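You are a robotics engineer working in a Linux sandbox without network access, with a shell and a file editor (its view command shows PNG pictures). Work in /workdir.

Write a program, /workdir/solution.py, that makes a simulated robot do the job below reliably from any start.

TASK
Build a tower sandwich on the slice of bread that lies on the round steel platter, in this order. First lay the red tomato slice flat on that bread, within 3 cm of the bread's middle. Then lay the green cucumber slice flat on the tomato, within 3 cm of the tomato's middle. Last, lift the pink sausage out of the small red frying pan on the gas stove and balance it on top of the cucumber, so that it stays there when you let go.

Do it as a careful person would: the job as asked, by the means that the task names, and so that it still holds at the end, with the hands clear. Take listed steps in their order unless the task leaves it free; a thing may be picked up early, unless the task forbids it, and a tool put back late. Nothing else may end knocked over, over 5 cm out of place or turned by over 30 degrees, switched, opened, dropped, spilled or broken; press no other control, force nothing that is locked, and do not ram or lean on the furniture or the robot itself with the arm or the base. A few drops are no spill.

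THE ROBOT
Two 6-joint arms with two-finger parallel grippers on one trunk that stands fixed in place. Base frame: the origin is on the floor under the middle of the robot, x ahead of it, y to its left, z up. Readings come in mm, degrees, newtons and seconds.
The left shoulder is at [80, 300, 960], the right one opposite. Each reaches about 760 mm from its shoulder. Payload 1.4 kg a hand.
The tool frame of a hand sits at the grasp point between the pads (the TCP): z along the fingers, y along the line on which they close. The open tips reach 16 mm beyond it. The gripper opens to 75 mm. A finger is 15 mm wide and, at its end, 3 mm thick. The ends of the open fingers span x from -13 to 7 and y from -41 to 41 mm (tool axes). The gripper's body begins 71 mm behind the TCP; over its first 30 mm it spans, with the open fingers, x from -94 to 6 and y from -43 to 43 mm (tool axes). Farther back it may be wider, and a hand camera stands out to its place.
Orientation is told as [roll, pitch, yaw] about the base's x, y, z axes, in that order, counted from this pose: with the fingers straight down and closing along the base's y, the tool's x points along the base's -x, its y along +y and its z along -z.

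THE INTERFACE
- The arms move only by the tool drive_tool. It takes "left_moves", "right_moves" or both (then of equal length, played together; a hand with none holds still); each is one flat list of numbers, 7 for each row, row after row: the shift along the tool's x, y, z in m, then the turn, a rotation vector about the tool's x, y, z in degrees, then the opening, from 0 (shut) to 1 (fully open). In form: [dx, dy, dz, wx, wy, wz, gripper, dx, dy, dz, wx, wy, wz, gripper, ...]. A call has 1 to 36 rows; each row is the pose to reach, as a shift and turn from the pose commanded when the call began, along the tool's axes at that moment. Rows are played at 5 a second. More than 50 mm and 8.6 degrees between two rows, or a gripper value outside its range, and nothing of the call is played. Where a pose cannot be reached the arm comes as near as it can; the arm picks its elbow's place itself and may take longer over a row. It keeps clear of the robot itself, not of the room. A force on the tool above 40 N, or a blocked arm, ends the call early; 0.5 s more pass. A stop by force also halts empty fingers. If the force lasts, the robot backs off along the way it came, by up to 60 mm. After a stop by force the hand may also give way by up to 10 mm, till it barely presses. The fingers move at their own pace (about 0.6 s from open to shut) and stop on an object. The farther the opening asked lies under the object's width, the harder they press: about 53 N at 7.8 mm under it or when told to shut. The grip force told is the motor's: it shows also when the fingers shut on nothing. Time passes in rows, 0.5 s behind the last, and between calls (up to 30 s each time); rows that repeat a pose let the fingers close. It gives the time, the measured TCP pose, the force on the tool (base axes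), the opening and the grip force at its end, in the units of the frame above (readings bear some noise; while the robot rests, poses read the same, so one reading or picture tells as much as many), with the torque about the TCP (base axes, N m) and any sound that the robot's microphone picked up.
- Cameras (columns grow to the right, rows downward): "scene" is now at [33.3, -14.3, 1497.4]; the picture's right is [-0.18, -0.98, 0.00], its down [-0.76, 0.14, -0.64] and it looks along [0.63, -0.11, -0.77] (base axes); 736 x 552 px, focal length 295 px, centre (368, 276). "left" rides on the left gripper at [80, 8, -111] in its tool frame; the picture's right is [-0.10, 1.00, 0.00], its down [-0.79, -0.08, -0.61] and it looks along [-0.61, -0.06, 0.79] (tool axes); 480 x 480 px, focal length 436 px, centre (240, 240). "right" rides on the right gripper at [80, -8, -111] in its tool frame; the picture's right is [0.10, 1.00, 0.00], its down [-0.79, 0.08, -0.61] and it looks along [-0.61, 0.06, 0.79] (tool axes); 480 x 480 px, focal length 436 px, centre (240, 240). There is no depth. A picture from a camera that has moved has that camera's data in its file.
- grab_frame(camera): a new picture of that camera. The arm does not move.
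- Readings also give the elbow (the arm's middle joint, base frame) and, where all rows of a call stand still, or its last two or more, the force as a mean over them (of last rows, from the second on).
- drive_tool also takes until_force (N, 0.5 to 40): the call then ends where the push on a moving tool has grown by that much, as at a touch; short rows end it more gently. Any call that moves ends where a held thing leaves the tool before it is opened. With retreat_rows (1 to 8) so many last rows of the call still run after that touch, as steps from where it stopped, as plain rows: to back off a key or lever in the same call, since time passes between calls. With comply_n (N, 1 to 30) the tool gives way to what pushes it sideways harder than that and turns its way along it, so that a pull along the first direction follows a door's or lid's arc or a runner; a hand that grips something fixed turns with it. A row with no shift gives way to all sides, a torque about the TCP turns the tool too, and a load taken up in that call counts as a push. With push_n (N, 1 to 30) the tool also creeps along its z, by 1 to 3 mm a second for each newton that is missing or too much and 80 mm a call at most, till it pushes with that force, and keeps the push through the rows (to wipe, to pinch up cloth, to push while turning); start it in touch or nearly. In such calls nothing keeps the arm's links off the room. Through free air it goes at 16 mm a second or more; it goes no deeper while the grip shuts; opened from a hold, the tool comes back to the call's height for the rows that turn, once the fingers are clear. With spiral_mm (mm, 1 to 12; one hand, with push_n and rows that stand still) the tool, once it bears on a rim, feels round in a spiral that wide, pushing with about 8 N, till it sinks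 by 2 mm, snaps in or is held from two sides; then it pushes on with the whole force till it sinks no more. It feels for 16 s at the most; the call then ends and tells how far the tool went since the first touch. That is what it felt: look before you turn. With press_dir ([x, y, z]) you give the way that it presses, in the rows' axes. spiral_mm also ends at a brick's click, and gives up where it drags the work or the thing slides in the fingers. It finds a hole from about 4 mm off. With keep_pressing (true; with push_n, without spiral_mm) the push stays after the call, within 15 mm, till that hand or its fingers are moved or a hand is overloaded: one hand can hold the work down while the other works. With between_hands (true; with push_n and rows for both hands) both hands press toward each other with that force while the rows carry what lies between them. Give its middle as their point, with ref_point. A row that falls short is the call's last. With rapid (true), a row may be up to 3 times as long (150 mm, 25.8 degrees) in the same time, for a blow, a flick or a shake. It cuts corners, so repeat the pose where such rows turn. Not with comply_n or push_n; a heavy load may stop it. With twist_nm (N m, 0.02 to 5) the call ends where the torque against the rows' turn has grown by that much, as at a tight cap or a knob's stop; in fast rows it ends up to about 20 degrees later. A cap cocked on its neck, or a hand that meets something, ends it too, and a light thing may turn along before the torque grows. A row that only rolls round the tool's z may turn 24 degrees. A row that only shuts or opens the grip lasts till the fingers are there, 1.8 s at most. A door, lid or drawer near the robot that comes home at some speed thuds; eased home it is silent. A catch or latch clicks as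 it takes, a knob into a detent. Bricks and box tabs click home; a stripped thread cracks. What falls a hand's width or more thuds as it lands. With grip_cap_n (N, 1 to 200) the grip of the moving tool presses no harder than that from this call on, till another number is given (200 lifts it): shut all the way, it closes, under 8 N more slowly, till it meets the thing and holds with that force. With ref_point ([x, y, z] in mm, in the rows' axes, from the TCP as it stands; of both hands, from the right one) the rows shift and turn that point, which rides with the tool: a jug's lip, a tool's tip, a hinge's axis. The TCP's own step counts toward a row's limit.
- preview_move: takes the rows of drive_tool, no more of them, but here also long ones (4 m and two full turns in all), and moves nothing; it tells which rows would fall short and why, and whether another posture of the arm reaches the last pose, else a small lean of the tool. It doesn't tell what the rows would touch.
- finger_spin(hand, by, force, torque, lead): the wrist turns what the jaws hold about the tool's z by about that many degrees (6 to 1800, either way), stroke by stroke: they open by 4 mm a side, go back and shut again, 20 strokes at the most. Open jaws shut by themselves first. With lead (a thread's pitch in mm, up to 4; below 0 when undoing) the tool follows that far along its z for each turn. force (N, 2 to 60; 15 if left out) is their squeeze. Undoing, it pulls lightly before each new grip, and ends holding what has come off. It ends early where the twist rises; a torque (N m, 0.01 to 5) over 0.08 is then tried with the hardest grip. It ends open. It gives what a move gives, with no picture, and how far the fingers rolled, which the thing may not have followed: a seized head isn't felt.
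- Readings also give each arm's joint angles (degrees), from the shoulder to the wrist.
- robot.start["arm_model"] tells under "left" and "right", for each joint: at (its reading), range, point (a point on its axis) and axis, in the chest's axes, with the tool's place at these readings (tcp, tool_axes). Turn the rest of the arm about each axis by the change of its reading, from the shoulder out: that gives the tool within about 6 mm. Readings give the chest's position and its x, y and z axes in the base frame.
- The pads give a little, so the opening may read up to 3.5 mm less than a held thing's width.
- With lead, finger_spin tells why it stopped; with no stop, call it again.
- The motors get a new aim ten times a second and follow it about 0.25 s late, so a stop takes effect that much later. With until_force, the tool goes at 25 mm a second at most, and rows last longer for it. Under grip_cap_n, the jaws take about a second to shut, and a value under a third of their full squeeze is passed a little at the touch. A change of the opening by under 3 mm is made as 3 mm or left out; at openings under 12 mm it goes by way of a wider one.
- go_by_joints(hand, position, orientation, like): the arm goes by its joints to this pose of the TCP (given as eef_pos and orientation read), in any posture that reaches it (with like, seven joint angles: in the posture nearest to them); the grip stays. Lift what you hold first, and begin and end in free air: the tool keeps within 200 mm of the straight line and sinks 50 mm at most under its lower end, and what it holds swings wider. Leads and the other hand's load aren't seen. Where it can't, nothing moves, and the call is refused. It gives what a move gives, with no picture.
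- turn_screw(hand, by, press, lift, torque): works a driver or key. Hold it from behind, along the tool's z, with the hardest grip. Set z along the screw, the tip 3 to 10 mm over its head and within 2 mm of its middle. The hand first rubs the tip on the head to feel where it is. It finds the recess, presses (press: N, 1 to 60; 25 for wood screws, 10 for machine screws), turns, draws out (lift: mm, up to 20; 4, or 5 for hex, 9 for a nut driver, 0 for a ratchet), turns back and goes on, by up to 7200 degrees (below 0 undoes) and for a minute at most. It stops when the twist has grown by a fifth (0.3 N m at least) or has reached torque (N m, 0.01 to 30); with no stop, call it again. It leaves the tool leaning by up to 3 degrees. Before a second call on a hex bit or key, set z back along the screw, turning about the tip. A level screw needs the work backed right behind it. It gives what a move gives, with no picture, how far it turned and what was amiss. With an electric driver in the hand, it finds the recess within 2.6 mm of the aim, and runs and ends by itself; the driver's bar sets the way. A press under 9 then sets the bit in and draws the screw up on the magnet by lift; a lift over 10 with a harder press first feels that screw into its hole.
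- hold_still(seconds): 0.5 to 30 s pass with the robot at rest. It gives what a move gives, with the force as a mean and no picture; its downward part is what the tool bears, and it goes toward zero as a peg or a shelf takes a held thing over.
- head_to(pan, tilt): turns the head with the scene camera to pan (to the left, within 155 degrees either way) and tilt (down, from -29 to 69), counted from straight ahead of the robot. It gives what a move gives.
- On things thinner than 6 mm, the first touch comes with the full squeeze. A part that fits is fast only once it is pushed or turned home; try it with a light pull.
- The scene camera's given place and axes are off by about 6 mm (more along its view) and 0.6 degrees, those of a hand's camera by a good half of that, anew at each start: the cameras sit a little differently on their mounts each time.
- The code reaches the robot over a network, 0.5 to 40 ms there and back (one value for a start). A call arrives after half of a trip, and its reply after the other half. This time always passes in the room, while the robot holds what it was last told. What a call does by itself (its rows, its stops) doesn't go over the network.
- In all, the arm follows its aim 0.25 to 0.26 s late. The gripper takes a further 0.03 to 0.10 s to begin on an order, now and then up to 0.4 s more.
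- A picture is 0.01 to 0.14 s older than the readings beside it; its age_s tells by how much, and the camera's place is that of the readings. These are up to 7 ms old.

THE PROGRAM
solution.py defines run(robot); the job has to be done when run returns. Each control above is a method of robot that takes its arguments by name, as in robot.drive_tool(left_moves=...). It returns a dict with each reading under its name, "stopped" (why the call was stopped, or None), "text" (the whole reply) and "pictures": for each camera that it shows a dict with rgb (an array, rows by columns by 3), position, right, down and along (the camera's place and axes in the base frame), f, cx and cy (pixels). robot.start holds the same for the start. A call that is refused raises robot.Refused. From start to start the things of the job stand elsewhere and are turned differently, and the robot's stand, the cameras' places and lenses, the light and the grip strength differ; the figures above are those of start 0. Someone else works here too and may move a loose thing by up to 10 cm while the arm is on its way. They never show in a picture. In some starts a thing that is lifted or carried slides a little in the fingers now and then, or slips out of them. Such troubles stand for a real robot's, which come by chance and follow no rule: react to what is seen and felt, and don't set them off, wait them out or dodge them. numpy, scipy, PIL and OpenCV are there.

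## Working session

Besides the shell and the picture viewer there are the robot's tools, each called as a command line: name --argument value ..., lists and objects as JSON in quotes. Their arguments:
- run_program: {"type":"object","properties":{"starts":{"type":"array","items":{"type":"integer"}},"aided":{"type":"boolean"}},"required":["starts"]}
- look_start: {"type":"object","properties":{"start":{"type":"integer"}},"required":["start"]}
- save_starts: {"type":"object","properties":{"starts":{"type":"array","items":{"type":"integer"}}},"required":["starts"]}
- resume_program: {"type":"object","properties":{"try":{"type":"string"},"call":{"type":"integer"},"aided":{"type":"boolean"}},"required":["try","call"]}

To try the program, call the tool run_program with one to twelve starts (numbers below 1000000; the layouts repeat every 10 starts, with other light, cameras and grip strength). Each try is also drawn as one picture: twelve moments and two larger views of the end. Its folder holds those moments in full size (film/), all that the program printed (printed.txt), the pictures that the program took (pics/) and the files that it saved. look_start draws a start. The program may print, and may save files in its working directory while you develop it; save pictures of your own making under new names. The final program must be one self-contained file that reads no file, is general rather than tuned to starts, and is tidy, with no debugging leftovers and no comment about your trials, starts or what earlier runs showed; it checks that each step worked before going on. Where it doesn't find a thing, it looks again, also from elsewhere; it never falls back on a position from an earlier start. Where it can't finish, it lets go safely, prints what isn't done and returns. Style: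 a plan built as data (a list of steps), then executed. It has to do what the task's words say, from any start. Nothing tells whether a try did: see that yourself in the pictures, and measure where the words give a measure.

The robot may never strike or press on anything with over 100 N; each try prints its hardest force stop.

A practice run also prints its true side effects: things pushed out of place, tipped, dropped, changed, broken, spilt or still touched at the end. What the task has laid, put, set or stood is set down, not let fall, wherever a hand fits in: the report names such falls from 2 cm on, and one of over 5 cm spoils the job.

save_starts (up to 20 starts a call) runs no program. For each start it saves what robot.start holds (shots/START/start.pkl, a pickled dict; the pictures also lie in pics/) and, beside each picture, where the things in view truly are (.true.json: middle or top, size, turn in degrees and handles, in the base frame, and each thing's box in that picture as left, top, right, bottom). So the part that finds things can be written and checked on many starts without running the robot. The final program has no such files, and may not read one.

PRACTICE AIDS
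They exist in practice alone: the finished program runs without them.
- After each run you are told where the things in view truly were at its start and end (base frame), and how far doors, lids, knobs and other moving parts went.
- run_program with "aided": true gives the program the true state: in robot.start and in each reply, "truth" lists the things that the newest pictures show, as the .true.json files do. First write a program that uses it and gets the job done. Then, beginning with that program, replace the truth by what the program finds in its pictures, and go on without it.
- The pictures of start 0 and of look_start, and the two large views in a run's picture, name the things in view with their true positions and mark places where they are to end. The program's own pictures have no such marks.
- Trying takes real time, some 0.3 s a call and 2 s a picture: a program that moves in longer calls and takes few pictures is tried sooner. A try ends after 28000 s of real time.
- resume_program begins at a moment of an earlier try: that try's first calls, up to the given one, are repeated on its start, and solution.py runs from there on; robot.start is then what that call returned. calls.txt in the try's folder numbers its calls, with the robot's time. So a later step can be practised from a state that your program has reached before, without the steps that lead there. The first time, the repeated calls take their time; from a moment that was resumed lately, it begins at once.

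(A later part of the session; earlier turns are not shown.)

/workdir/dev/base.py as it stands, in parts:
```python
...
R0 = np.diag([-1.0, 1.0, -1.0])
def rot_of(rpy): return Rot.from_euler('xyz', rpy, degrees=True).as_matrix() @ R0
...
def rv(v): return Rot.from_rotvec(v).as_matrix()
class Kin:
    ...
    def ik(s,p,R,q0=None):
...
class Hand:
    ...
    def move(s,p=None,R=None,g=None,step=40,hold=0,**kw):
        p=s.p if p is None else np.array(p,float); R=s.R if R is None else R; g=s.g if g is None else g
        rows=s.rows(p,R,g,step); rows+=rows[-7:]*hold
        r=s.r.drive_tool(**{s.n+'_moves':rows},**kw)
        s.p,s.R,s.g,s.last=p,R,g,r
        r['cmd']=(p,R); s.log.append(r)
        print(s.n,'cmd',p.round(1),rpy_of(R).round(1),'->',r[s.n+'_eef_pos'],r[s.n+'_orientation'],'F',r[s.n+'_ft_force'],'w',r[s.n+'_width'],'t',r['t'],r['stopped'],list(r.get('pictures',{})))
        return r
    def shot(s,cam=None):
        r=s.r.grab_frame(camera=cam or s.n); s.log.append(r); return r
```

```bash
cd /workdir/dev; cat > a1.py <<'EOF'
from base import *
import sys,cv2
log=pickle.load(open(sys.argv[1],'rb'))
def proj(p,X):
    d=np.asarray(X,float)-p['position']; z=d@p['along']
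    return np.array([p['cx']+p['f']*(d@p['right'])/z,p['cy']+p['f']*(d@p['down'])/z]).T
def masks(rgb):
    f=cv2.GaussianBlur(rgb.astype(np.float32),(0,0),1); r,g,b=f[...,0],f[...,1],f[...,2]
    return {'slice of tomato':(r>1.5*g)&(r>120),'slice of cucumber':(g>1.15*b)&(g>1.02*r)&(g>30),'sausage':(r>1.15*g)&(r>150)&(r<1.9*g),'slice of bread':(g>1.1*b)&(r>g*0.99)&(g>170)}
last=log[0]
for r in log:
    if 'right_eef_pos' in r: last=r
    for c,p in r.get('pictures',{}).items():
        if c=='left': continue
        print(c,last['right_eef_pos'],last['right_orientation'],last['right_joint angles'])
        M=masks(p['rgb'])
        for t in r['truth']:
            if t['name'] in M and t['centre'][2]<950:
                X=np.array(t['centre']); 
                if 'bread' in t['name']: X[2]=829
                u=proj(p,X)
                if not(0<u[0]<p['cx']*2 and 0<u[1]<p['cy']*2): continue
                n,lab,st,ce=cv2.connectedComponentsWithStats(M[t['name']].astype(np.uint8))
                ks=[k for k in range(1,n) if st[k,4]>(200 if c=='right' else 15)]
                if not ks: continue
                k=min(ks,key=lambda k:np.linalg.norm(ce[k]-u))
                m=st[k,:2]+st[k,2:4]/2; z=(X-p['position'])@p['along']
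                print('   ',t['name'],u.round(1),'err px',(m-u).round(1), 'deg',np.degrees((m-u)/p['f']).round(1),'mm',((m-u)*z/p['f']).round(1),'z',z.round(),'w',(st[k,2]*z/p['f']).round(1))
EOF
python3 a1.py ../runs/002_start1/log.pkl
```

```text
scene [290.6, -265.8, 1013.7] [0.4, 0.0, 0.0] [6.9, 1.4, 0.0, 95.6, 83.1, 89.6, 6.9]
    slice of tomato [533.3 349.8] err px [ 0.2 -2.8] deg [ 0.  -0.6] mm [ 0.5 -8.1] z 828.0 w 55.0
    slice of bread [351.6 362.4] err px [ -56.1 -102.4] deg [-11.2 -20.5] mm [-150.8 -275. ] z 769.0 w 61.8
    slice of cucumber [425.8 371.8] err px [-1.3 -2.8] deg [-0.3 -0.6] mm [-3.6 -7.5] z 761.0 w 34.6
    sausage [439.  267.2] err px [-1.5 -4.2] deg [-0.3 -0.8] mm [ -5. -14.] z 954.0 w 43.3
right [290.6, -265.8, 1013.7] [0.4, 0.0, 0.0] [6.9, 1.4, 0.0, 95.6, 83.1, 89.6, 6.9]
    slice of bread [473.8 284.2] err px [-28.3 -17.7] deg [-3.7 -2.3] mm [-26.4 -16.5] z 407.0 w 64.4
    slice of cucumber [275.8 219.2] err px [-15.3 -13.2] deg [-2.  -1.7] mm [-13.1 -11.3] z 374.0 w 40.3
scene [216.7, -517.6, 1019.3] [-0.3, -9.4, -50.1] [-53.9, 0.6, 0.0, 94.1, 75.8, 89.7, -3.7]
    slice of tomato [533.4 349.9] err px [-0.9 -2.9] deg [-0.2 -0.6] mm [-2.6 -8.3] z 827.0 w 66.5
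    slice of bread [351.7 362.4] err px [-2.7 -2.9] deg [-0.5 -0.6] mm [-7.2 -7.7] z 769.0 w 107.5
    slice of cucumber [425.9 371.9] err px [-1.4 -2.9] deg [-0.3 -0.6] mm [-3.7 -7.6] z 761.0 w 34.6
    sausage [439.1 267.2] err px [-1.1 -4.2] deg [-0.2 -0.8] mm [ -3.6 -14.1] z 954.0 w 40.0
right [378.3, -500.7, 952.7] [0.1, -0.4, -25.3] [-31.5, 33.7, 0.0, 66.9, 79.0, 89.9, -6.2]
    slice of tomato [206.4 202.9] err px [ -5.4 -18.9] deg [-0.7 -2.5] mm [ -3.8 -13.3] z 307.0 w 57.8
right [422.1, -529.5, 882.3] [0.0, -0.2, -29.7] [-32.1, 49.1, 0.0, 56.9, 73.8, 89.9, -2.4]
    slice of tomato [222.8 196.4] err px [ -1.3 -19.4] deg [-0.2 -2.5] mm [-0.6 -9.8] z 221.0 w 57.3
right [401.3, -400.5, 944.7] [0.1, 0.4, -14.6] [-16.2, 29.3, 0.0, 75.7, 75.4, 89.9, -1.7]
    slice of tomato [ 27.5 196.4] err px [  2.5 -19.9] deg [ 0.3 -2.6] mm [  1.7 -13.3] z 293.0 w 40.3
right [398.7, -220.3, 953.9] [0.5, -0.7, 10.4] [12.7, 26.2, 0.0, 78.0, 75.1, 89.6, 2.4]
    slice of bread [472.  257.7] err px [-37.  -19.7] deg [-4.9 -2.6] mm [-26.3 -14. ] z 310.0 w 64.1
    slice of cucumber [227.7 118.1] err px [-11.7 -14.6] deg [-1.5 -1.9] mm [-6.9 -8.6] z 257.0 w 41.2
right [419.4, -218.6, 876.4] [0.5, -0.7, 9.9] [12.3, 33.4, 0.0, 84.8, 61.0, 89.6, 2.4]
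    slice of cucumber [234.6 145. ] err px [-10.1 -13.5] deg [-1.3 -1.8] mm [-4.2 -5.7] z 183.0 w 41.6
right [429.5, -59.9, 932.7] [0.3, -15.4, 30.0] [32.9, 33.9, 0.0, 70.6, 60.2, 90.5, 2.8]
    slice of bread [250.6 138.7] err px [-12.1 -34.2] deg [-1.6 -4.5] mm [ -6.7 -18.8] z 240.0 w 134.6
right [481.2, -299.9, 1040.1] [-0.3, -25.0, -0.4] [0.1, 21.7, 0.0, 65.6, 67.6, 90.5, 0.5]
    sausage [175.9 229. ] err px [-12.9 -18.5] deg [-1.7 -2.4] mm [-12.6 -18. ] z 425.0 w 58.5
right [597.8, -327.9, 1053.9] [-0.1, -39.9, -0.1] [-3.4, 39.4, 0.0, 40.4, 60.3, 88.0, -2.5]
    sausage [209.6  66.5] err px [ -6.1 -23. ] deg [-0.8 -3. ] mm [ -4.3 -16.1] z 306.0 w 61.0
right [661.7, -329.5, 1020.6] [-0.3, -45.0, 0.2] [-3.2, 55.9, 0.0, 21.2, 58.0, 87.9, -2.4]
    sausage [210.3  28.4] err px [-63.8  13.6] deg [-8.4  1.8] mm [-33.3   7.1] z 227.0 w 78.7
right [601.5, -279.0, 1015.0] [-1.3, -43.4, -28.5] [7.7, 38.9, 0.0, 51.1, 53.3, 115.0, 28.2]
    sausage [247.1 113.3] err px [ -7.1 -12.3] deg [-0.9 -1.6] mm [-5.  -8.6] z 306.0 w 37.9
scene [601.5, -279.0, 1015.0] [-1.3, -43.4, -28.5] [7.7, 38.9, 0.0, 51.1, 53.3, 115.0, 28.2]
    slice of bread [312.5 318.4] err px [ 7.  -5.9] deg [ 1.4 -1.2] mm [ 19.1 -16.1] z 776.0 w 57.0
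    slice of cucumber [384.9 314.2] err px [-1.4 -3.7] deg [-0.3 -0.7] mm [ -3.8 -10.4] z 799.0 w 36.3
    sausage [385.5 212.7] err px [18.5 37.8] deg [3.7 7.6] mm [ 61.7 125.9] z 954.0 w 13.3
```

```bash
cd /workdir/dev; cat > k1.py <<'EOF'
from base import *
s=pickle.load(open('../shots/0/start.pkl','rb'))
K=Kin(s,'right')
print(K.pt,K.ax,K.tcp)
def frame(yaw,tilt,lean):
    return rv([0,0,np.radians(yaw)])@rv([np.radians(lean),0,0])@rv([0,-np.radians(tilt),0])@R0
for S in ([738,-348,903],[688,-298,903]):
  for yaw in (-41,-30,-20,0,139,120,100):
    for lean in (0,10,20,30):
        lean=lean if abs(yaw)<90 else -lean
        for k in range(0,75,1):
            tilt=k if abs(yaw)<90 else -k
            R=frame(yaw,tilt,lean); p=np.array(S,float)-R[:,2]*8
            q,e=K.ik(p,R,[0,50,40,50,90,0 if abs(yaw)<90 else -90])
            if e<0.5 and q[2]>12:
                print(S,'yaw',yaw,'lean',lean,'tilt',tilt,q.round(),'cam',(p+R@[80,-8,-111]).round(),'body',min((p+R@[x,y,-71])[2] for x in(-94,6) for y in(-43,43)).round()); break
EOF
python3 k1.py
```

```text
[[  59.68    -300.024    919.     ]
 [  77.98328 -291.83132  959.9    ]
 [  95.08632 -284.23816 1223.2    ]
 [ 323.82704 -182.52964 1254.     ]
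 [ 360.03348 -166.44412 1180.     ]
 [ 323.92712 -182.32968 1144.7    ]] [[ 0.00000000e+00  0.00000000e+00  1.00000000e+00]
 [-4.06320337e-01  9.13730695e-01  0.00000000e+00]
 [-4.06320337e-01  9.13730695e-01  0.00000000e+00]
 [-4.06320337e-01  9.13730695e-01  0.00000000e+00]
 [-9.13729800e-01 -4.06319939e-01 -1.39994962e-03]
 [-8.97826546e-04  5.40027908e-03 -9.99985015e-01]] [ 279.82744 -181.51204 1013.7    ]
[738, -348, 903] yaw -41 lean 0 tilt 61 [  4.  73.  23.  32. 128.  26.] cam [ 625. -260.  891.] body 936.0
[738, -348, 903] yaw -41 lean 10 tilt 54 [  1.  73.  19.  39. 118.  34.] cam [ 624. -261.  907.] body 936.0
[738, -348, 903] yaw -41 lean 20 tilt 46 [ -2.  75.  14.  44. 105.  40.] cam [ 621. -268.  924.] body 936.0
[738, -348, 903] yaw -41 lean 30 tilt 39 [-6. 70. 24. 38. 92. 45.] cam [ 616. -279.  935.] body 931.0
[738, -348, 903] yaw -30 lean 0 tilt 55 [  1.  72.  22.  35. 115.  19.] cam [ 610. -283.  906.] body 943.0
[738, -348, 903] yaw -30 lean 10 tilt 50 [ -2.  75.  14.  42. 105.  26.] cam [ 609. -286.  917.] body 941.0
[738, -348, 903] yaw -30 lean 20 tilt 46 [-5. 70. 24. 37. 95. 32.] cam [ 608. -291.  924.] body 936.0
[738, -348, 903] yaw -30 lean 30 tilt 41 [-8. 70. 24. 37. 84. 36.] cam [ 605. -301.  931.] body 930.0
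[738, -348, 903] yaw -20 lean 0 tilt 52 [ -1.  71.  22.  36. 105.  12.] cam [ 601. -307.  913.] body 947.0
[738, -348, 903] yaw -20 lean 10 tilt 49 [-4. 74. 14. 42. 96. 18.] cam [ 601. -310.  919.] body 942.0
[738, -348, 903] yaw -20 lean 20 tilt 46 [-6. 75. 14. 42. 86. 24.] cam [ 600. -315.  924.] body 936.0
[738, -348, 903] yaw -20 lean 30 tilt 44 [-9. 70. 26. 34. 77. 29.] cam [ 599. -321.  925.] body 927.0
[738, -348, 903] yaw 0 lean 0 tilt 50 [-5. 75. 14. 42. 86. -3.] cam [ 595. -356.  918.] body 949.0
[738, -348, 903] yaw 0 lean 10 tilt 51 [-7. 71. 22. 36. 78.  3.] cam [ 595. -358.  914.] body 940.0
[738, -348, 903] yaw 0 lean 20 tilt 51 [-10.  76.  14.  39.  70.  10.] cam [ 595. -360.  912.] body 931.0
[738, -348, 903] yaw 0 lean 30 tilt 52 [-12.  72.  26.  29.  62.  17.] cam [ 595. -360.  908.] body 920.0
[738, -348, 903] yaw 120 lean -20 tilt -53 [   8.   83.   14.   43.  132. -118.] cam [ 681. -327. 1033.] body 862.0
[738, -348, 903] yaw 120 lean -30 tilt -21 [   1.   75.   14.   55.   95. -115.] cam [ 700. -407. 1028.] body 916.0
[688, -298, 903] yaw -41 lean 0 tilt 48 [  7.  70.  20.  54. 124.  37.] cam [ 576. -211.  923.] body 951.0
[688, -298, 903] yaw -41 lean 10 tilt 40 [  3.  67.  24.  53. 111.  41.] cam [ 574. -219.  941.] body 951.0
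[688, -298, 903] yaw -41 lean 20 tilt 31 [-1. 66. 24. 54. 96. 44.] cam [ 571. -234.  957.] body 949.0
[688, -298, 903] yaw -41 lean 30 tilt 22 [-5. 69. 21. 55. 81. 45.] cam [ 567. -256.  969.] body 943.0
[688, -298, 903] yaw -30 lean 0 tilt 43 [  5.  68.  21.  53. 113.  27.] cam [ 563. -235.  935.] body 957.0
[688, -298, 903] yaw -30 lean 10 tilt 37 [  1.  71.  14.  58. 101.  31.] cam [ 563. -244.  948.] body 954.0
[688, -298, 903] yaw -30 lean 20 tilt 32 [-2. 66. 26. 52. 89. 34.] cam [ 561. -256.  955.] body 948.0
[688, -298, 903] yaw -30 lean 30 tilt 26 [-6. 68. 23. 52. 77. 36.] cam [ 559. -273.  961.] body 941.0
[688, -298, 903] yaw -20 lean 0 tilt 40 [  3.  72.  14.  57. 105.  18.] cam [ 556. -258.  943.] body 960.0
[688, -298, 903] yaw -20 lean 10 tilt 37 [-0. 67. 23. 52. 94. 22.] cam [ 555. -267.  948.] body 954.0
[688, -298, 903] yaw -20 lean 20 tilt 33 [-3. 69. 19. 54. 83. 25.] cam [ 555. -278.  953.] body 947.0
[688, -298, 903] yaw -20 lean 30 tilt 30 [-6. 67. 26. 49. 72. 28.] cam [ 554. -290.  954.] body 938.0
[688, -298, 903] yaw 0 lean 0 tilt 39 [ 0. 65. 27. 49. 90.  0.] cam [ 551. -306.  945.] body 961.0
[688, -298, 903] yaw 0 lean 10 tilt 39 [-3. 65. 27. 49. 81.  4.] cam [ 551. -313.  943.] body 952.0
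[688, -298, 903] yaw 0 lean 20 tilt 38 [-6. 72. 14. 55. 71.  8.] cam [ 552. -321.  942.] body 943.0
[688, -298, 903] yaw 0 lean 30 tilt 38 [-8. 70. 22. 49. 61. 13.] cam [ 552. -327.  938.] body 932.0
[688, -298, 903] yaw 120 lean 0 tilt -60 [  16.   83.   14.   59.  147. -117.] cam [ 663. -239. 1032.] body 861.0
[688, -298, 903] yaw 120 lean -10 tilt -40 [  12.   77.   14.   66.  125. -111.] cam [ 666. -293. 1045.] body 896.0
[688, -298, 903] yaw 120 lean -20 tilt -14 [   5.   72.   14.   70.   95. -113.] cam [ 679. -360. 1032.] body 939.0
[688, -298, 903] yaw 120 lean -30 tilt 0 [  -0.   59.   39.   55.   75. -117.] cam [ 682. -394. 1010.] body 950.0
[688, -298, 903] yaw 100 lean -30 tilt 0 [  3.  60.  38.  52.  87. -96.] cam [ 650. -386. 1010.] body 950.0
```

```bash
cd /workdir; cat > dev/e2.py <<'EOF'
def txt(r,n=3):
    print('   >>',' | '.join(l for l in r['text'].split('\n') if not l.startswith(('left_','chest','head','right_elbow','t:'))))
def run(robot):
    log=[robot.start]
    L=Hand(robot,'left',log); H=Hand(robot,'right',log)
    L.move([250,400,1030],rot_of([0,0,20]))
    H.move([400,-400,1000],rot_of([0,0,-16]))
    H.move([400,-400,850],hold=3)
    r=H.move([400,-400,790],until_force=4,step=10); txt(r)
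    r=robot.hold_still(seconds=1); txt(r)
    r=robot.drive_tool(right_moves=[0,0,-0.03,0,0,0,1]*4); txt(r)
    r=robot.drive_tool(right_moves=[0,0,0.045,0,0,0,1],until_force=8); txt(r)
    r=robot.hold_still(seconds=1); txt(r)
    H.shot()
    for k in range(4):
        r=robot.drive_tool(right_moves=[0,0,0.003,0,0,0,1]*3); txt(r)
    H.shot()
    for k in range(8):
        r=robot.drive_tool(right_moves=[0,0,-0.003,0,0,0,1]*3); txt(r)
    r=robot.drive_tool(right_moves=[0,0,0,0,0,0,1]*8,push_n=4); txt(r)
    r=robot.hold_still(seconds=1); txt(r)
    r=robot.drive_tool(right_moves=[0,0,-0.04,0,0,0,1]*4); txt(r)
    r=robot.preview_move(right_moves=[-0.5,0,0,0,0,0,1]); print(r['text'], list(r))
    r=robot.go_by_joints(hand='right',position=[400,-400,900],orientation=[0,0,-16]); txt(r)
    pickle.dump(log,open('log.pkl','wb'))
EOF
cat dev/base.py dev/e2.py > solution.py
```

```text
(no output)
```

run_program --starts '[1]'

```text
start 1: the program ran to its end; ended at 34 s after 27 calls; force stops 0; side effects: none; picture: runs/003_start1/film.png
truly, at the start (base frame, mm): slice of tomato middle [452.0, -552.0, 804.0], turned 112.0 degrees; slice of bread middle [468.0, -27.0, 824.0]; slice of cucumber middle [420.0, -220.0, 817.0], turned 180.0 degrees; sausage middle [738.0, -348.0, 903.0]; chopping board middle [463.0, -88.0, 807.0], turned 180.0 degrees; steel platter middle [468.0, -25.0, 825.0], turned 180.0 degrees; left press dial middle [611.0, 150.0, 864.0], turned to 0.0 degrees (shut 0.0, open 240.0); right press dial middle [611.0, -115.0, 864.0], turned to 0.0 degrees (shut 0.0, open 240.0); drip tray middle [629.0, 46.0, 915.0], turned 180.0 degrees; red frying pan middle [651.0, -320.0, 920.0], turned 174.0 degrees
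truly, at the end (base frame, mm): slice of tomato middle [452.0, -552.0, 804.0], turned 112.0 degrees; slice of bread middle [468.0, -27.0, 824.0]; slice of cucumber middle [420.0, -220.0, 817.0], turned 180.0 degrees; sausage middle [738.0, -348.0, 903.0]; drink jug middle [452.0, -680.0, 883.0], turned 180.0 degrees; red frying pan middle [651.0, -320.0, 920.0], turned 174.0 degrees; chopping board middle [463.0, -88.0, 807.0], turned 180.0 degrees; gas stove middle [751.0, -429.0, 844.0], turned 180.0 degrees; right press dial middle [611.0, -115.0, 864.0], turned to 0.0 degrees (shut 0.0, open 240.0); steel platter middle [468.0, -25.0, 825.0], turned 180.0 degrees; cartridge cover middle [750.0, -571.0, 883.0], turned to -0.0 degrees (shut 0.0, open 92.0)
truly, parts that move: left press dial turns from 0 (shut) to 240 (open) degrees: 0 at the start, 0 to 0 on the way, 0 at the end; right press dial turns from 0 (shut) to 240 (open) degrees: 0 at the start, 0 to 0 on the way, 0 at the end; cartridge cover turns from 0 (shut) to 92 (open) degrees: -0 at the start, -0 to -0 on the way, -0 at the end
3, -0.02, 0.03] | right_width: 75.1 | right_gripper_force: 0.0 | right_joint angles: [-16.2, 35.8, 0.0, 95.5, 49.2, 90.0, -0.1] | right joints allow a turn about the tool's z of: [120.0, -120.0]
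   >> right_eef_pos: [397.0, -398.1, 818.7] | right_orientation: [0.0, 0.8, -16.1] | right_ft_force: [-0.9, 0.7, -1.4] | right_mean force: [-1.33, 0.66, -1.76] | right_torque: [0.0, -0.04, -0.01] | right_width: 75.1 | right_gripper_force: 0.1 | right_joint angles: [-16.2, 35.8, 0.0, 95.3, 49.7, 90.0, -0.1] | right joints allow a turn about the tool's z of: [120.0, -120.0]
   >> right_eef_pos: [396.8, -398.1, 821.0] | right_orientation: [0.0, 1.0, -16.1] | right_ft_force: [-0.1, 0.8, -2.1] | right_mean force: [-0.09, 0.2, -2.79] | right_torque: [-0.02, -0.04, -0.02] | right_width: 75.1 | right_gripper_force: 0.0 | right_joint angles: [-16.3, 35.7, 0.0, 94.9, 50.4, 90.0, -0.2] | right joints allow a turn about the tool's z of: [120.0, -120.0]
   >> right_eef_pos: [402.8, -399.9, 816.7] | right_orientation: [0.0, -0.7, -16.1] | right_ft_force: [0.7, -0.3, 4.8] | right_mean force: [0.68, 0.17, 2.61] | right_torque: [-0.11, 0.09, -0.01] | right_width: 74.9 | right_gripper_force: 0.1 | right_joint angles: [-16.2, 35.8, 0.0, 95.5, 48.0, 90.0, -0.1] | right joints allow a turn about the tool's z of: [120.0, -120.0]
   >> right_eef_pos: [402.8, -399.9, 816.7] | right_orientation: [0.0, -0.7, -16.1] | right_ft_force: [1.2, 0.4, 4.2] | right_mean force: [1.01, -0.13, 4.92] | right_torque: [-0.1, 0.09, 0.0] | right_width: 74.9 | right_gripper_force: 0.1 | right_joint angles: [-16.2, 35.8, 0.0, 95.6, 47.9, 90.0, -0.1]
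   >> right_eef_pos: [396.8, -398.3, 837.8] | right_orientation: [0.0, 1.3, -16.1] | right_ft_force: [0.3, -0.1, -2.7] | right_mean force: [0.17, 0.38, -2.71] | right_torque: [0.0, 0.03, -0.07] | right_width: 75.1 | right_gripper_force: 0.1 | right_joint angles: [-16.3, 34.4, 0.0, 93.0, 54.0, 90.0, -0.2] | right joints allow a turn about the tool's z of: [120.0, -120.0]
right hand would fall short: row 1 (row 1: joint 4 at its end (1 is at the shoulder); short by 377.0 mm and 0.0 degrees; no clear posture reaches the last pose from here) ['stopped', 'text', 'right hand would fall short', 'pictures']
   >> right_eef_pos: [398.8, -399.1, 894.2] | right_orientation: [0.0, 0.7, -16.1] | right_ft_force: [-1.7, 2.1, -1.3] | right_torque: [-0.01, -0.03, -0.04] | right_width: 75.1 | right_gripper_force: 0.0 | right_joint angles: [-16.3, 30.4, 0.0, 85.7, 64.6, 90.0, -0.2]
```

```bash
cd /workdir; sed -e 's/right_//g' -e 's/| gripper_force: [0-9.]* //' -e "s/| joints allow.*//" -e 's/| ft_force: \[[^]]*\] | mean/| mean/' -e 's/| width: [0-9.]* //' runs/003_start1/printed.txt | cut -c1-330 | head -24; cat runs/003_start1/calls.txt | tr '\n' ';'
```

```text
left cmd [ 250.  400. 1030.] [ 0.  0. 20.] -> [251.4, 399.2, 1028.5] [-0.1, 0.6, 20.1] F [-3.1, -1.9, -4.2] w 75.1 t 1.2 None []
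right cmd [ 400. -400. 1000.] [  0.   0. -16.] -> [398.5, -398.2, 1002.3] [0.1, -0.6, -16.1] F [-7.9, 2.8, -4.4] w 75.1 t 2.7 None []
right cmd [ 400. -400.  850.] [  0.   0. -16.] -> [401.7, -399.7, 855.7] [0.1, -0.7, -16.1] F [-0.6, 0.6, 2.0] w 75.1 t 4.6 None []
right cmd [ 400. -400.  790.] [  0.   0. -16.] -> [401.2, -399.4, 817.3] [0.1, -0.2, -16.1] F [0.2, 0.1, 0.5] w 75.1 t 7.2 stopped in row 6 (right hand): the force on the tool changed by as much as was asked; the commanded pose now lies on the row's line, as far along as the tool got []
   >> eef_pos: [401.2, -399.4, 817.3] | orientation: [0.1, -0.2, -16.1] | ft_force: [0.2, 0.1, 0.5] | torque: [-0.02, 0.03, -0.02] | joint angles: [-16.2, 35.8, 0.0, 95.4, 48.6, 89.9, -0.1] | right joints allow a turn about the tool's z of: [120.0, -120.0] | stopped in row 6 (right hand): the force on the tool changed by as much
   >> eef_pos: [399.7, -398.8, 817.5] | orientation: [0.1, 0.1, -16.1] | mean force: [-1.69, 0.56, 0.09] | torque: [0.0, -0.04, 0.02] | joint angles: [-16.2, 35.8, 0.0, 95.4, 48.9, 89.9, -0.1]
   >> eef_pos: [397.0, -398.1, 839.8] | orientation: [0.1, 1.3, -16.1] | mean force: [0.19, 0.1, -2.63] | torque: [0.0, -0.03, -0.01] | joint angles: [-16.3, 34.2, 0.0, 92.7, 54.3, 89.9, -0.2] | right joints allow a turn about the tool's z of: [120.0, -120.0]
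   >> eef_pos: [400.3, -399.3, 818.3] | orientation: [0.1, 0.0, -16.2] | ft_force: [4.2, -0.4, 0.4] | torque: [-0.03, 0.07, -0.04] | joint angles: [-16.3, 35.8, 0.0, 95.2, 48.9, 89.9, -0.2] | right joints allow a turn about the tool's z of: [120.0, -120.0] | stopped in row 1 (right hand): the force on the tool changed by as much
   >> eef_pos: [400.5, -399.3, 817.1] | orientation: [0.1, -0.1, -16.1] | mean force: [2.78, -0.5, 0.57] | torque: [-0.01, 0.08, 0.01] | joint angles: [-16.3, 35.8, 0.0, 95.5, 48.6, 89.9, -0.1]
   >> eef_pos: [400.5, -399.5, 816.9] | orientation: [0.0, -0.2, -16.1] | mean force: [1.98, -0.17, 2.79] | torque: [-0.07, 0.06, 0.01] | joint angles: [-16.3, 35.8, 0.0, 95.5, 48.5, 90.0, -0.2] | right joints allow a turn about the tool's z of: [120.0, -120.0]
   >> eef_pos: [400.5, -399.4, 816.9] | orientation: [0.0, -0.2, -16.1] | mean force: [3.32, -0.5, 3.9] | torque: [-0.07, 0.09, -0.04] | joint angles: [-16.3, 35.8, 0.0, 95.5, 48.5, 90.0, -0.2] | right joints allow a turn about the tool's z of: [120.0, -120.0]
   >> eef_pos: [400.5, -399.5, 816.7] | orientation: [0.0, -0.2, -16.1] | mean force: [3.41, -0.96, 5.61] | torque: [-0.15, 0.12, 0.03] | joint angles: [-16.3, 35.8, 0.0, 95.5, 48.4, 90.0, -0.2] | right joints allow a turn about the tool's z of: [120.0, -120.0]
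   >> eef_pos: [400.4, -399.7, 816.6] | orientation: [0.0, -0.2, -16.1] | mean force: [2.83, -0.02, 6.82] | torque: [-0.19, 0.13, 0.0] | joint angles: [-16.3, 35.9, 0.0, 95.6, 48.4, 90.0, -0.2] | right joints allow a turn about the tool's z of: [120.0, -120.0]
   >> eef_pos: [400.5, -399.5, 816.7] | orientation: [0.0, -0.2, -16.1] | mean force: [3.43, -0.28, 5.04] | torque: [-0.19, 0.1, -0.01] | joint angles: [-16.3, 35.8, 0.0, 95.6, 48.4, 90.0, -0.1] | right joints allow a turn about the tool's z of: [120.0, -120.0]
   >> eef_pos: [400.6, -399.3, 816.8] | orientation: [0.0, -0.2, -16.1] | mean force: [0.67, 0.51, 3.83] | torque: [-0.08, 0.01, 0.02] | joint angles: [-16.2, 35.8, 0.0, 95.5, 48.4, 90.0, -0.1] | right joints allow a turn about the tool's z of: [120.0, -120.0]
   >> eef_pos: [400.5, -399.5, 816.9] | orientation: [0.0, -0.2, -16.1] | mean force: [2.22, -0.47, 2.2] | torque: [-0.08, 0.08, -0.01] | joint angles: [-16.3, 35.8, 0.0, 95.5, 48.5, 90.0, -0.1] | right joints allow a turn about the tool's z of: [120.0, -120.0]
   >> eef_pos: [400.5, -399.1, 817.0] | orientation: [0.0, -0.2, -16.1] | mean force: [1.72, 0.03, 0.48] | torque: [-0.05, 0.07, 0.02] | joint angles: [-16.2, 35.8, 0.0, 95.5, 48.5, 90.0, -0.1] | right joints allow a turn about the tool's z of: [120.0, -120.0]
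   >> eef_pos: [400.1, -399.0, 817.2] | orientation: [0.0, -0.1, -16.1] | mean force: [1.66, -0.47, -1.13] | torque: [-0.03, -0.01, 0.02] | joint angles: [-16.2, 35.8, 0.0, 95.5, 48.6, 90.0, -0.1] | right joints allow a turn about the tool's z of: [120.0, -120.0]
   >> eef_pos: [398.0, -398.3, 817.6] | orientation: [0.0, 0.5, -16.1] | mean force: [-1.23, 0.5, -1.52] | torque: [-0.03, -0.02, 0.03] | joint angles: [-16.2, 35.8, 0.0, 95.5, 49.2, 90.0, -0.1] | right joints allow a turn about the tool's z of: [120.0, -120.0]
   >> eef_pos: [397.0, -398.1, 818.7] | orientation: [0.0, 0.8, -16.1] | mean force: [-1.33, 0.66, -1.76] | torque: [0.0, -0.04, -0.01] | joint angles: [-16.2, 35.8, 0.0, 95.3, 49.7, 90.0, -0.1] | right joints allow a turn about the tool's z of: [120.0, -120.0]
   >> eef_pos: [396.8, -398.1, 821.0] | orientation: [0.0, 1.0, -16.1] | mean force: [-0.09, 0.2, -2.79] | torque: [-0.02, -0.04, -0.02] | joint angles: [-16.3, 35.7, 0.0, 94.9, 50.4, 90.0, -0.2] | right joints allow a turn about the tool's z of: [120.0, -120.0]
   >> eef_pos: [402.8, -399.9, 816.7] | orientation: [0.0, -0.7, -16.1] | mean force: [0.68, 0.17, 2.61] | torque: [-0.11, 0.09, -0.01] | joint angles: [-16.2, 35.8, 0.0, 95.5, 48.0, 90.0, -0.1] | right joints allow a turn about the tool's z of: [120.0, -120.0]
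   >> eef_pos: [402.8, -399.9, 816.7] | orientation: [0.0, -0.7, -16.1] | mean force: [1.01, -0.13, 4.92] | torque: [-0.1, 0.09, 0.0] | joint angles: [-16.2, 35.8, 0.0, 95.6, 47.9, 90.0, -0.1]
   >> eef_pos: [396.8, -398.3, 837.8] | orientation: [0.0, 1.3, -16.1] | mean force: [0.17, 0.38, -2.71] | torque: [0.0, 0.03, -0.07] | joint angles: [-16.3, 34.4, 0.0, 93.0, 54.0, 90.0, -0.2] | right joints allow a turn about the tool's z of: [120.0, -120.0]
1 1.2 s drive_tool;2 2.7 s drive_tool;3 4.6 s drive_tool;4 7.2 s drive_tool;5 8.7 s hold_still;6 10.0 s drive_tool;7 12.6 s drive_tool;8 14.1 s hold_still;9 14.2 s grab_frame;10 15.3 s drive_tool;11 16.4 s drive_tool;12 17.6 s drive_tool;13 18.7 s drive_tool;14 18.8 s grab_frame;15 19.9 s drive_tool;16 21.0 s drive_tool;17 22.2 s drive_tool;18 23.3 s drive_tool;19 24.4 s drive_tool;20 25.6 s drive_tool;21 26.7 s drive_tool;22 27.8 s drive_tool;23 30.0 s drive_tool;24 31.5 s hold_still;25 32.8 s drive_tool;26 32.9 s preview_move;27 33.7 s go_by_joints;
```

```bash
cd /workdir; python3 -c "
from PIL import Image
d='runs/002_start1/pics/'
cs=[('008_right',(150,105,290,245)),('015_right',(155,60,295,200)),('022_right',(135,0,275,140)),('027_right',(170,30,310,170))]
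S=Image.new('RGB',(1680,420))
for k,(f,b) in enumerate(cs): S.paste(Image.open(d+f+'.png').crop(b).resize((420,420),Image.BICUBIC),(420*k,0))
S.save('view/a.png')"
```

```text
(no output)
```

View /workdir/view/a.png

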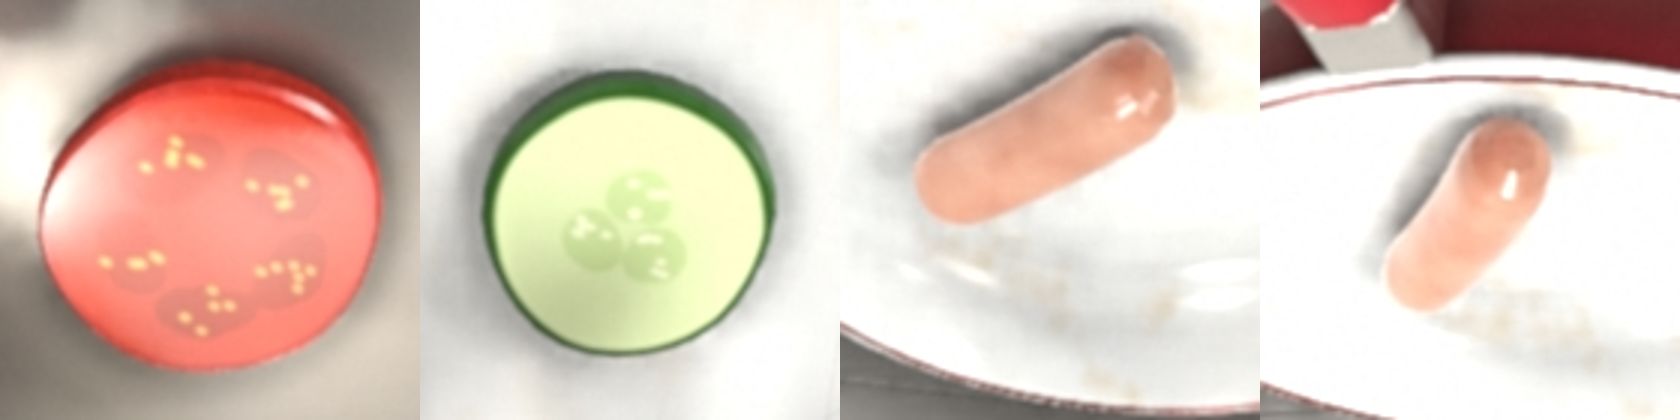

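```bash
cd /workdir; sed -i "s/^        print(s.n,'cmd'/        if kw or getattr(s,'v',0): print(s.n,'cmd'/; s/r\['stopped'\],list(r.get('pictures',{})))/(r['stopped'] or '')[:60])/" dev/base.py; cat > dev/e3.py <<'EOF'
def frame(yaw,tilt,lean=0):
    return rv([0,0,np.radians(yaw)])@rv([np.radians(lean),0,0])@rv([0,-np.radians(tilt),0])@R0
def run(robot):
    log=[robot.start]
    L=Hand(robot,'left',log); H=Hand(robot,'right',log); K=Kin(robot.start,'right')
    L.move([250,400,1030],frame(20,3))
    H.move([220,-520,1020],frame(-54,10))
    log.append(robot.head_to(pan=-18,tilt=52))
    T={}
    def upd(r):
        for t in r['truth']:
            if t['centre'][2]<950 and not('bread' in t['name'] and t['centre'][1]>150): T[t['name']]=np.array(t['centre'])
    upd(H.shot('scene'))
    def nat(X,tilt0=0):
        yaw=np.degrees(np.arctan2(X[1]+300,X[0]-60))
        for tilt in range(tilt0,70,2):
            if all(K.ik(X+[0,0,h],frame(yaw,tilt))[1]<0.5 and K.ik(X+[0,0,h],frame(yaw,tilt))[0][2]>20 for h in (12,90)): return yaw,tilt
    for n in ('slice of tomato','slice of cucumber','slice of bread'):
        X=T[n]; yaw,tilt=nat(X); u=np.array([np.cos(np.radians(yaw)),np.sin(np.radians(yaw)),0]); v=np.array([-u[1],u[0],0]); R=frame(yaw,tilt)
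        print(n,X,yaw,tilt)
        offs=[(-80,0,160),(-50,30,100),(-50,-30,100),(0,0,50)] if 'bread' not in n else [(-80,0,160),(-30,0,80),(0,0,45)]
        for a,b,c in offs:
            H.move(T[n]+a*u+b*v+[0,0,c],R,hold=2); upd(H.shot())
        if 'bread' not in n:
            r=H.move(T[n]+[0,0,-10],step=10,until_force=3.5); H.shot()
            z=r['right_eef_pos'][2]; H.p[2]=z
        H.move(T[n]-80*u+[0,0,170])
    X=T['sausage']
    H.move(X+[-260,40,130],frame(0,20),hold=2); upd(H.shot())
    H.move(X+[-170,70,120],frame(-20,32),hold=2); upd(H.shot())
    H.move(X+[-70,50,90],frame(-38,46,12),hold=2); upd(H.shot())
    H.move(X+[-35,25,65],frame(-38,50,12),hold=2); upd(H.shot()); H.shot('scene')
    print(T)
    pickle.dump(log,open('log.pkl','wb'))
EOF
cat dev/base.py dev/e3.py > solution.py
```

```text
(no output)
```

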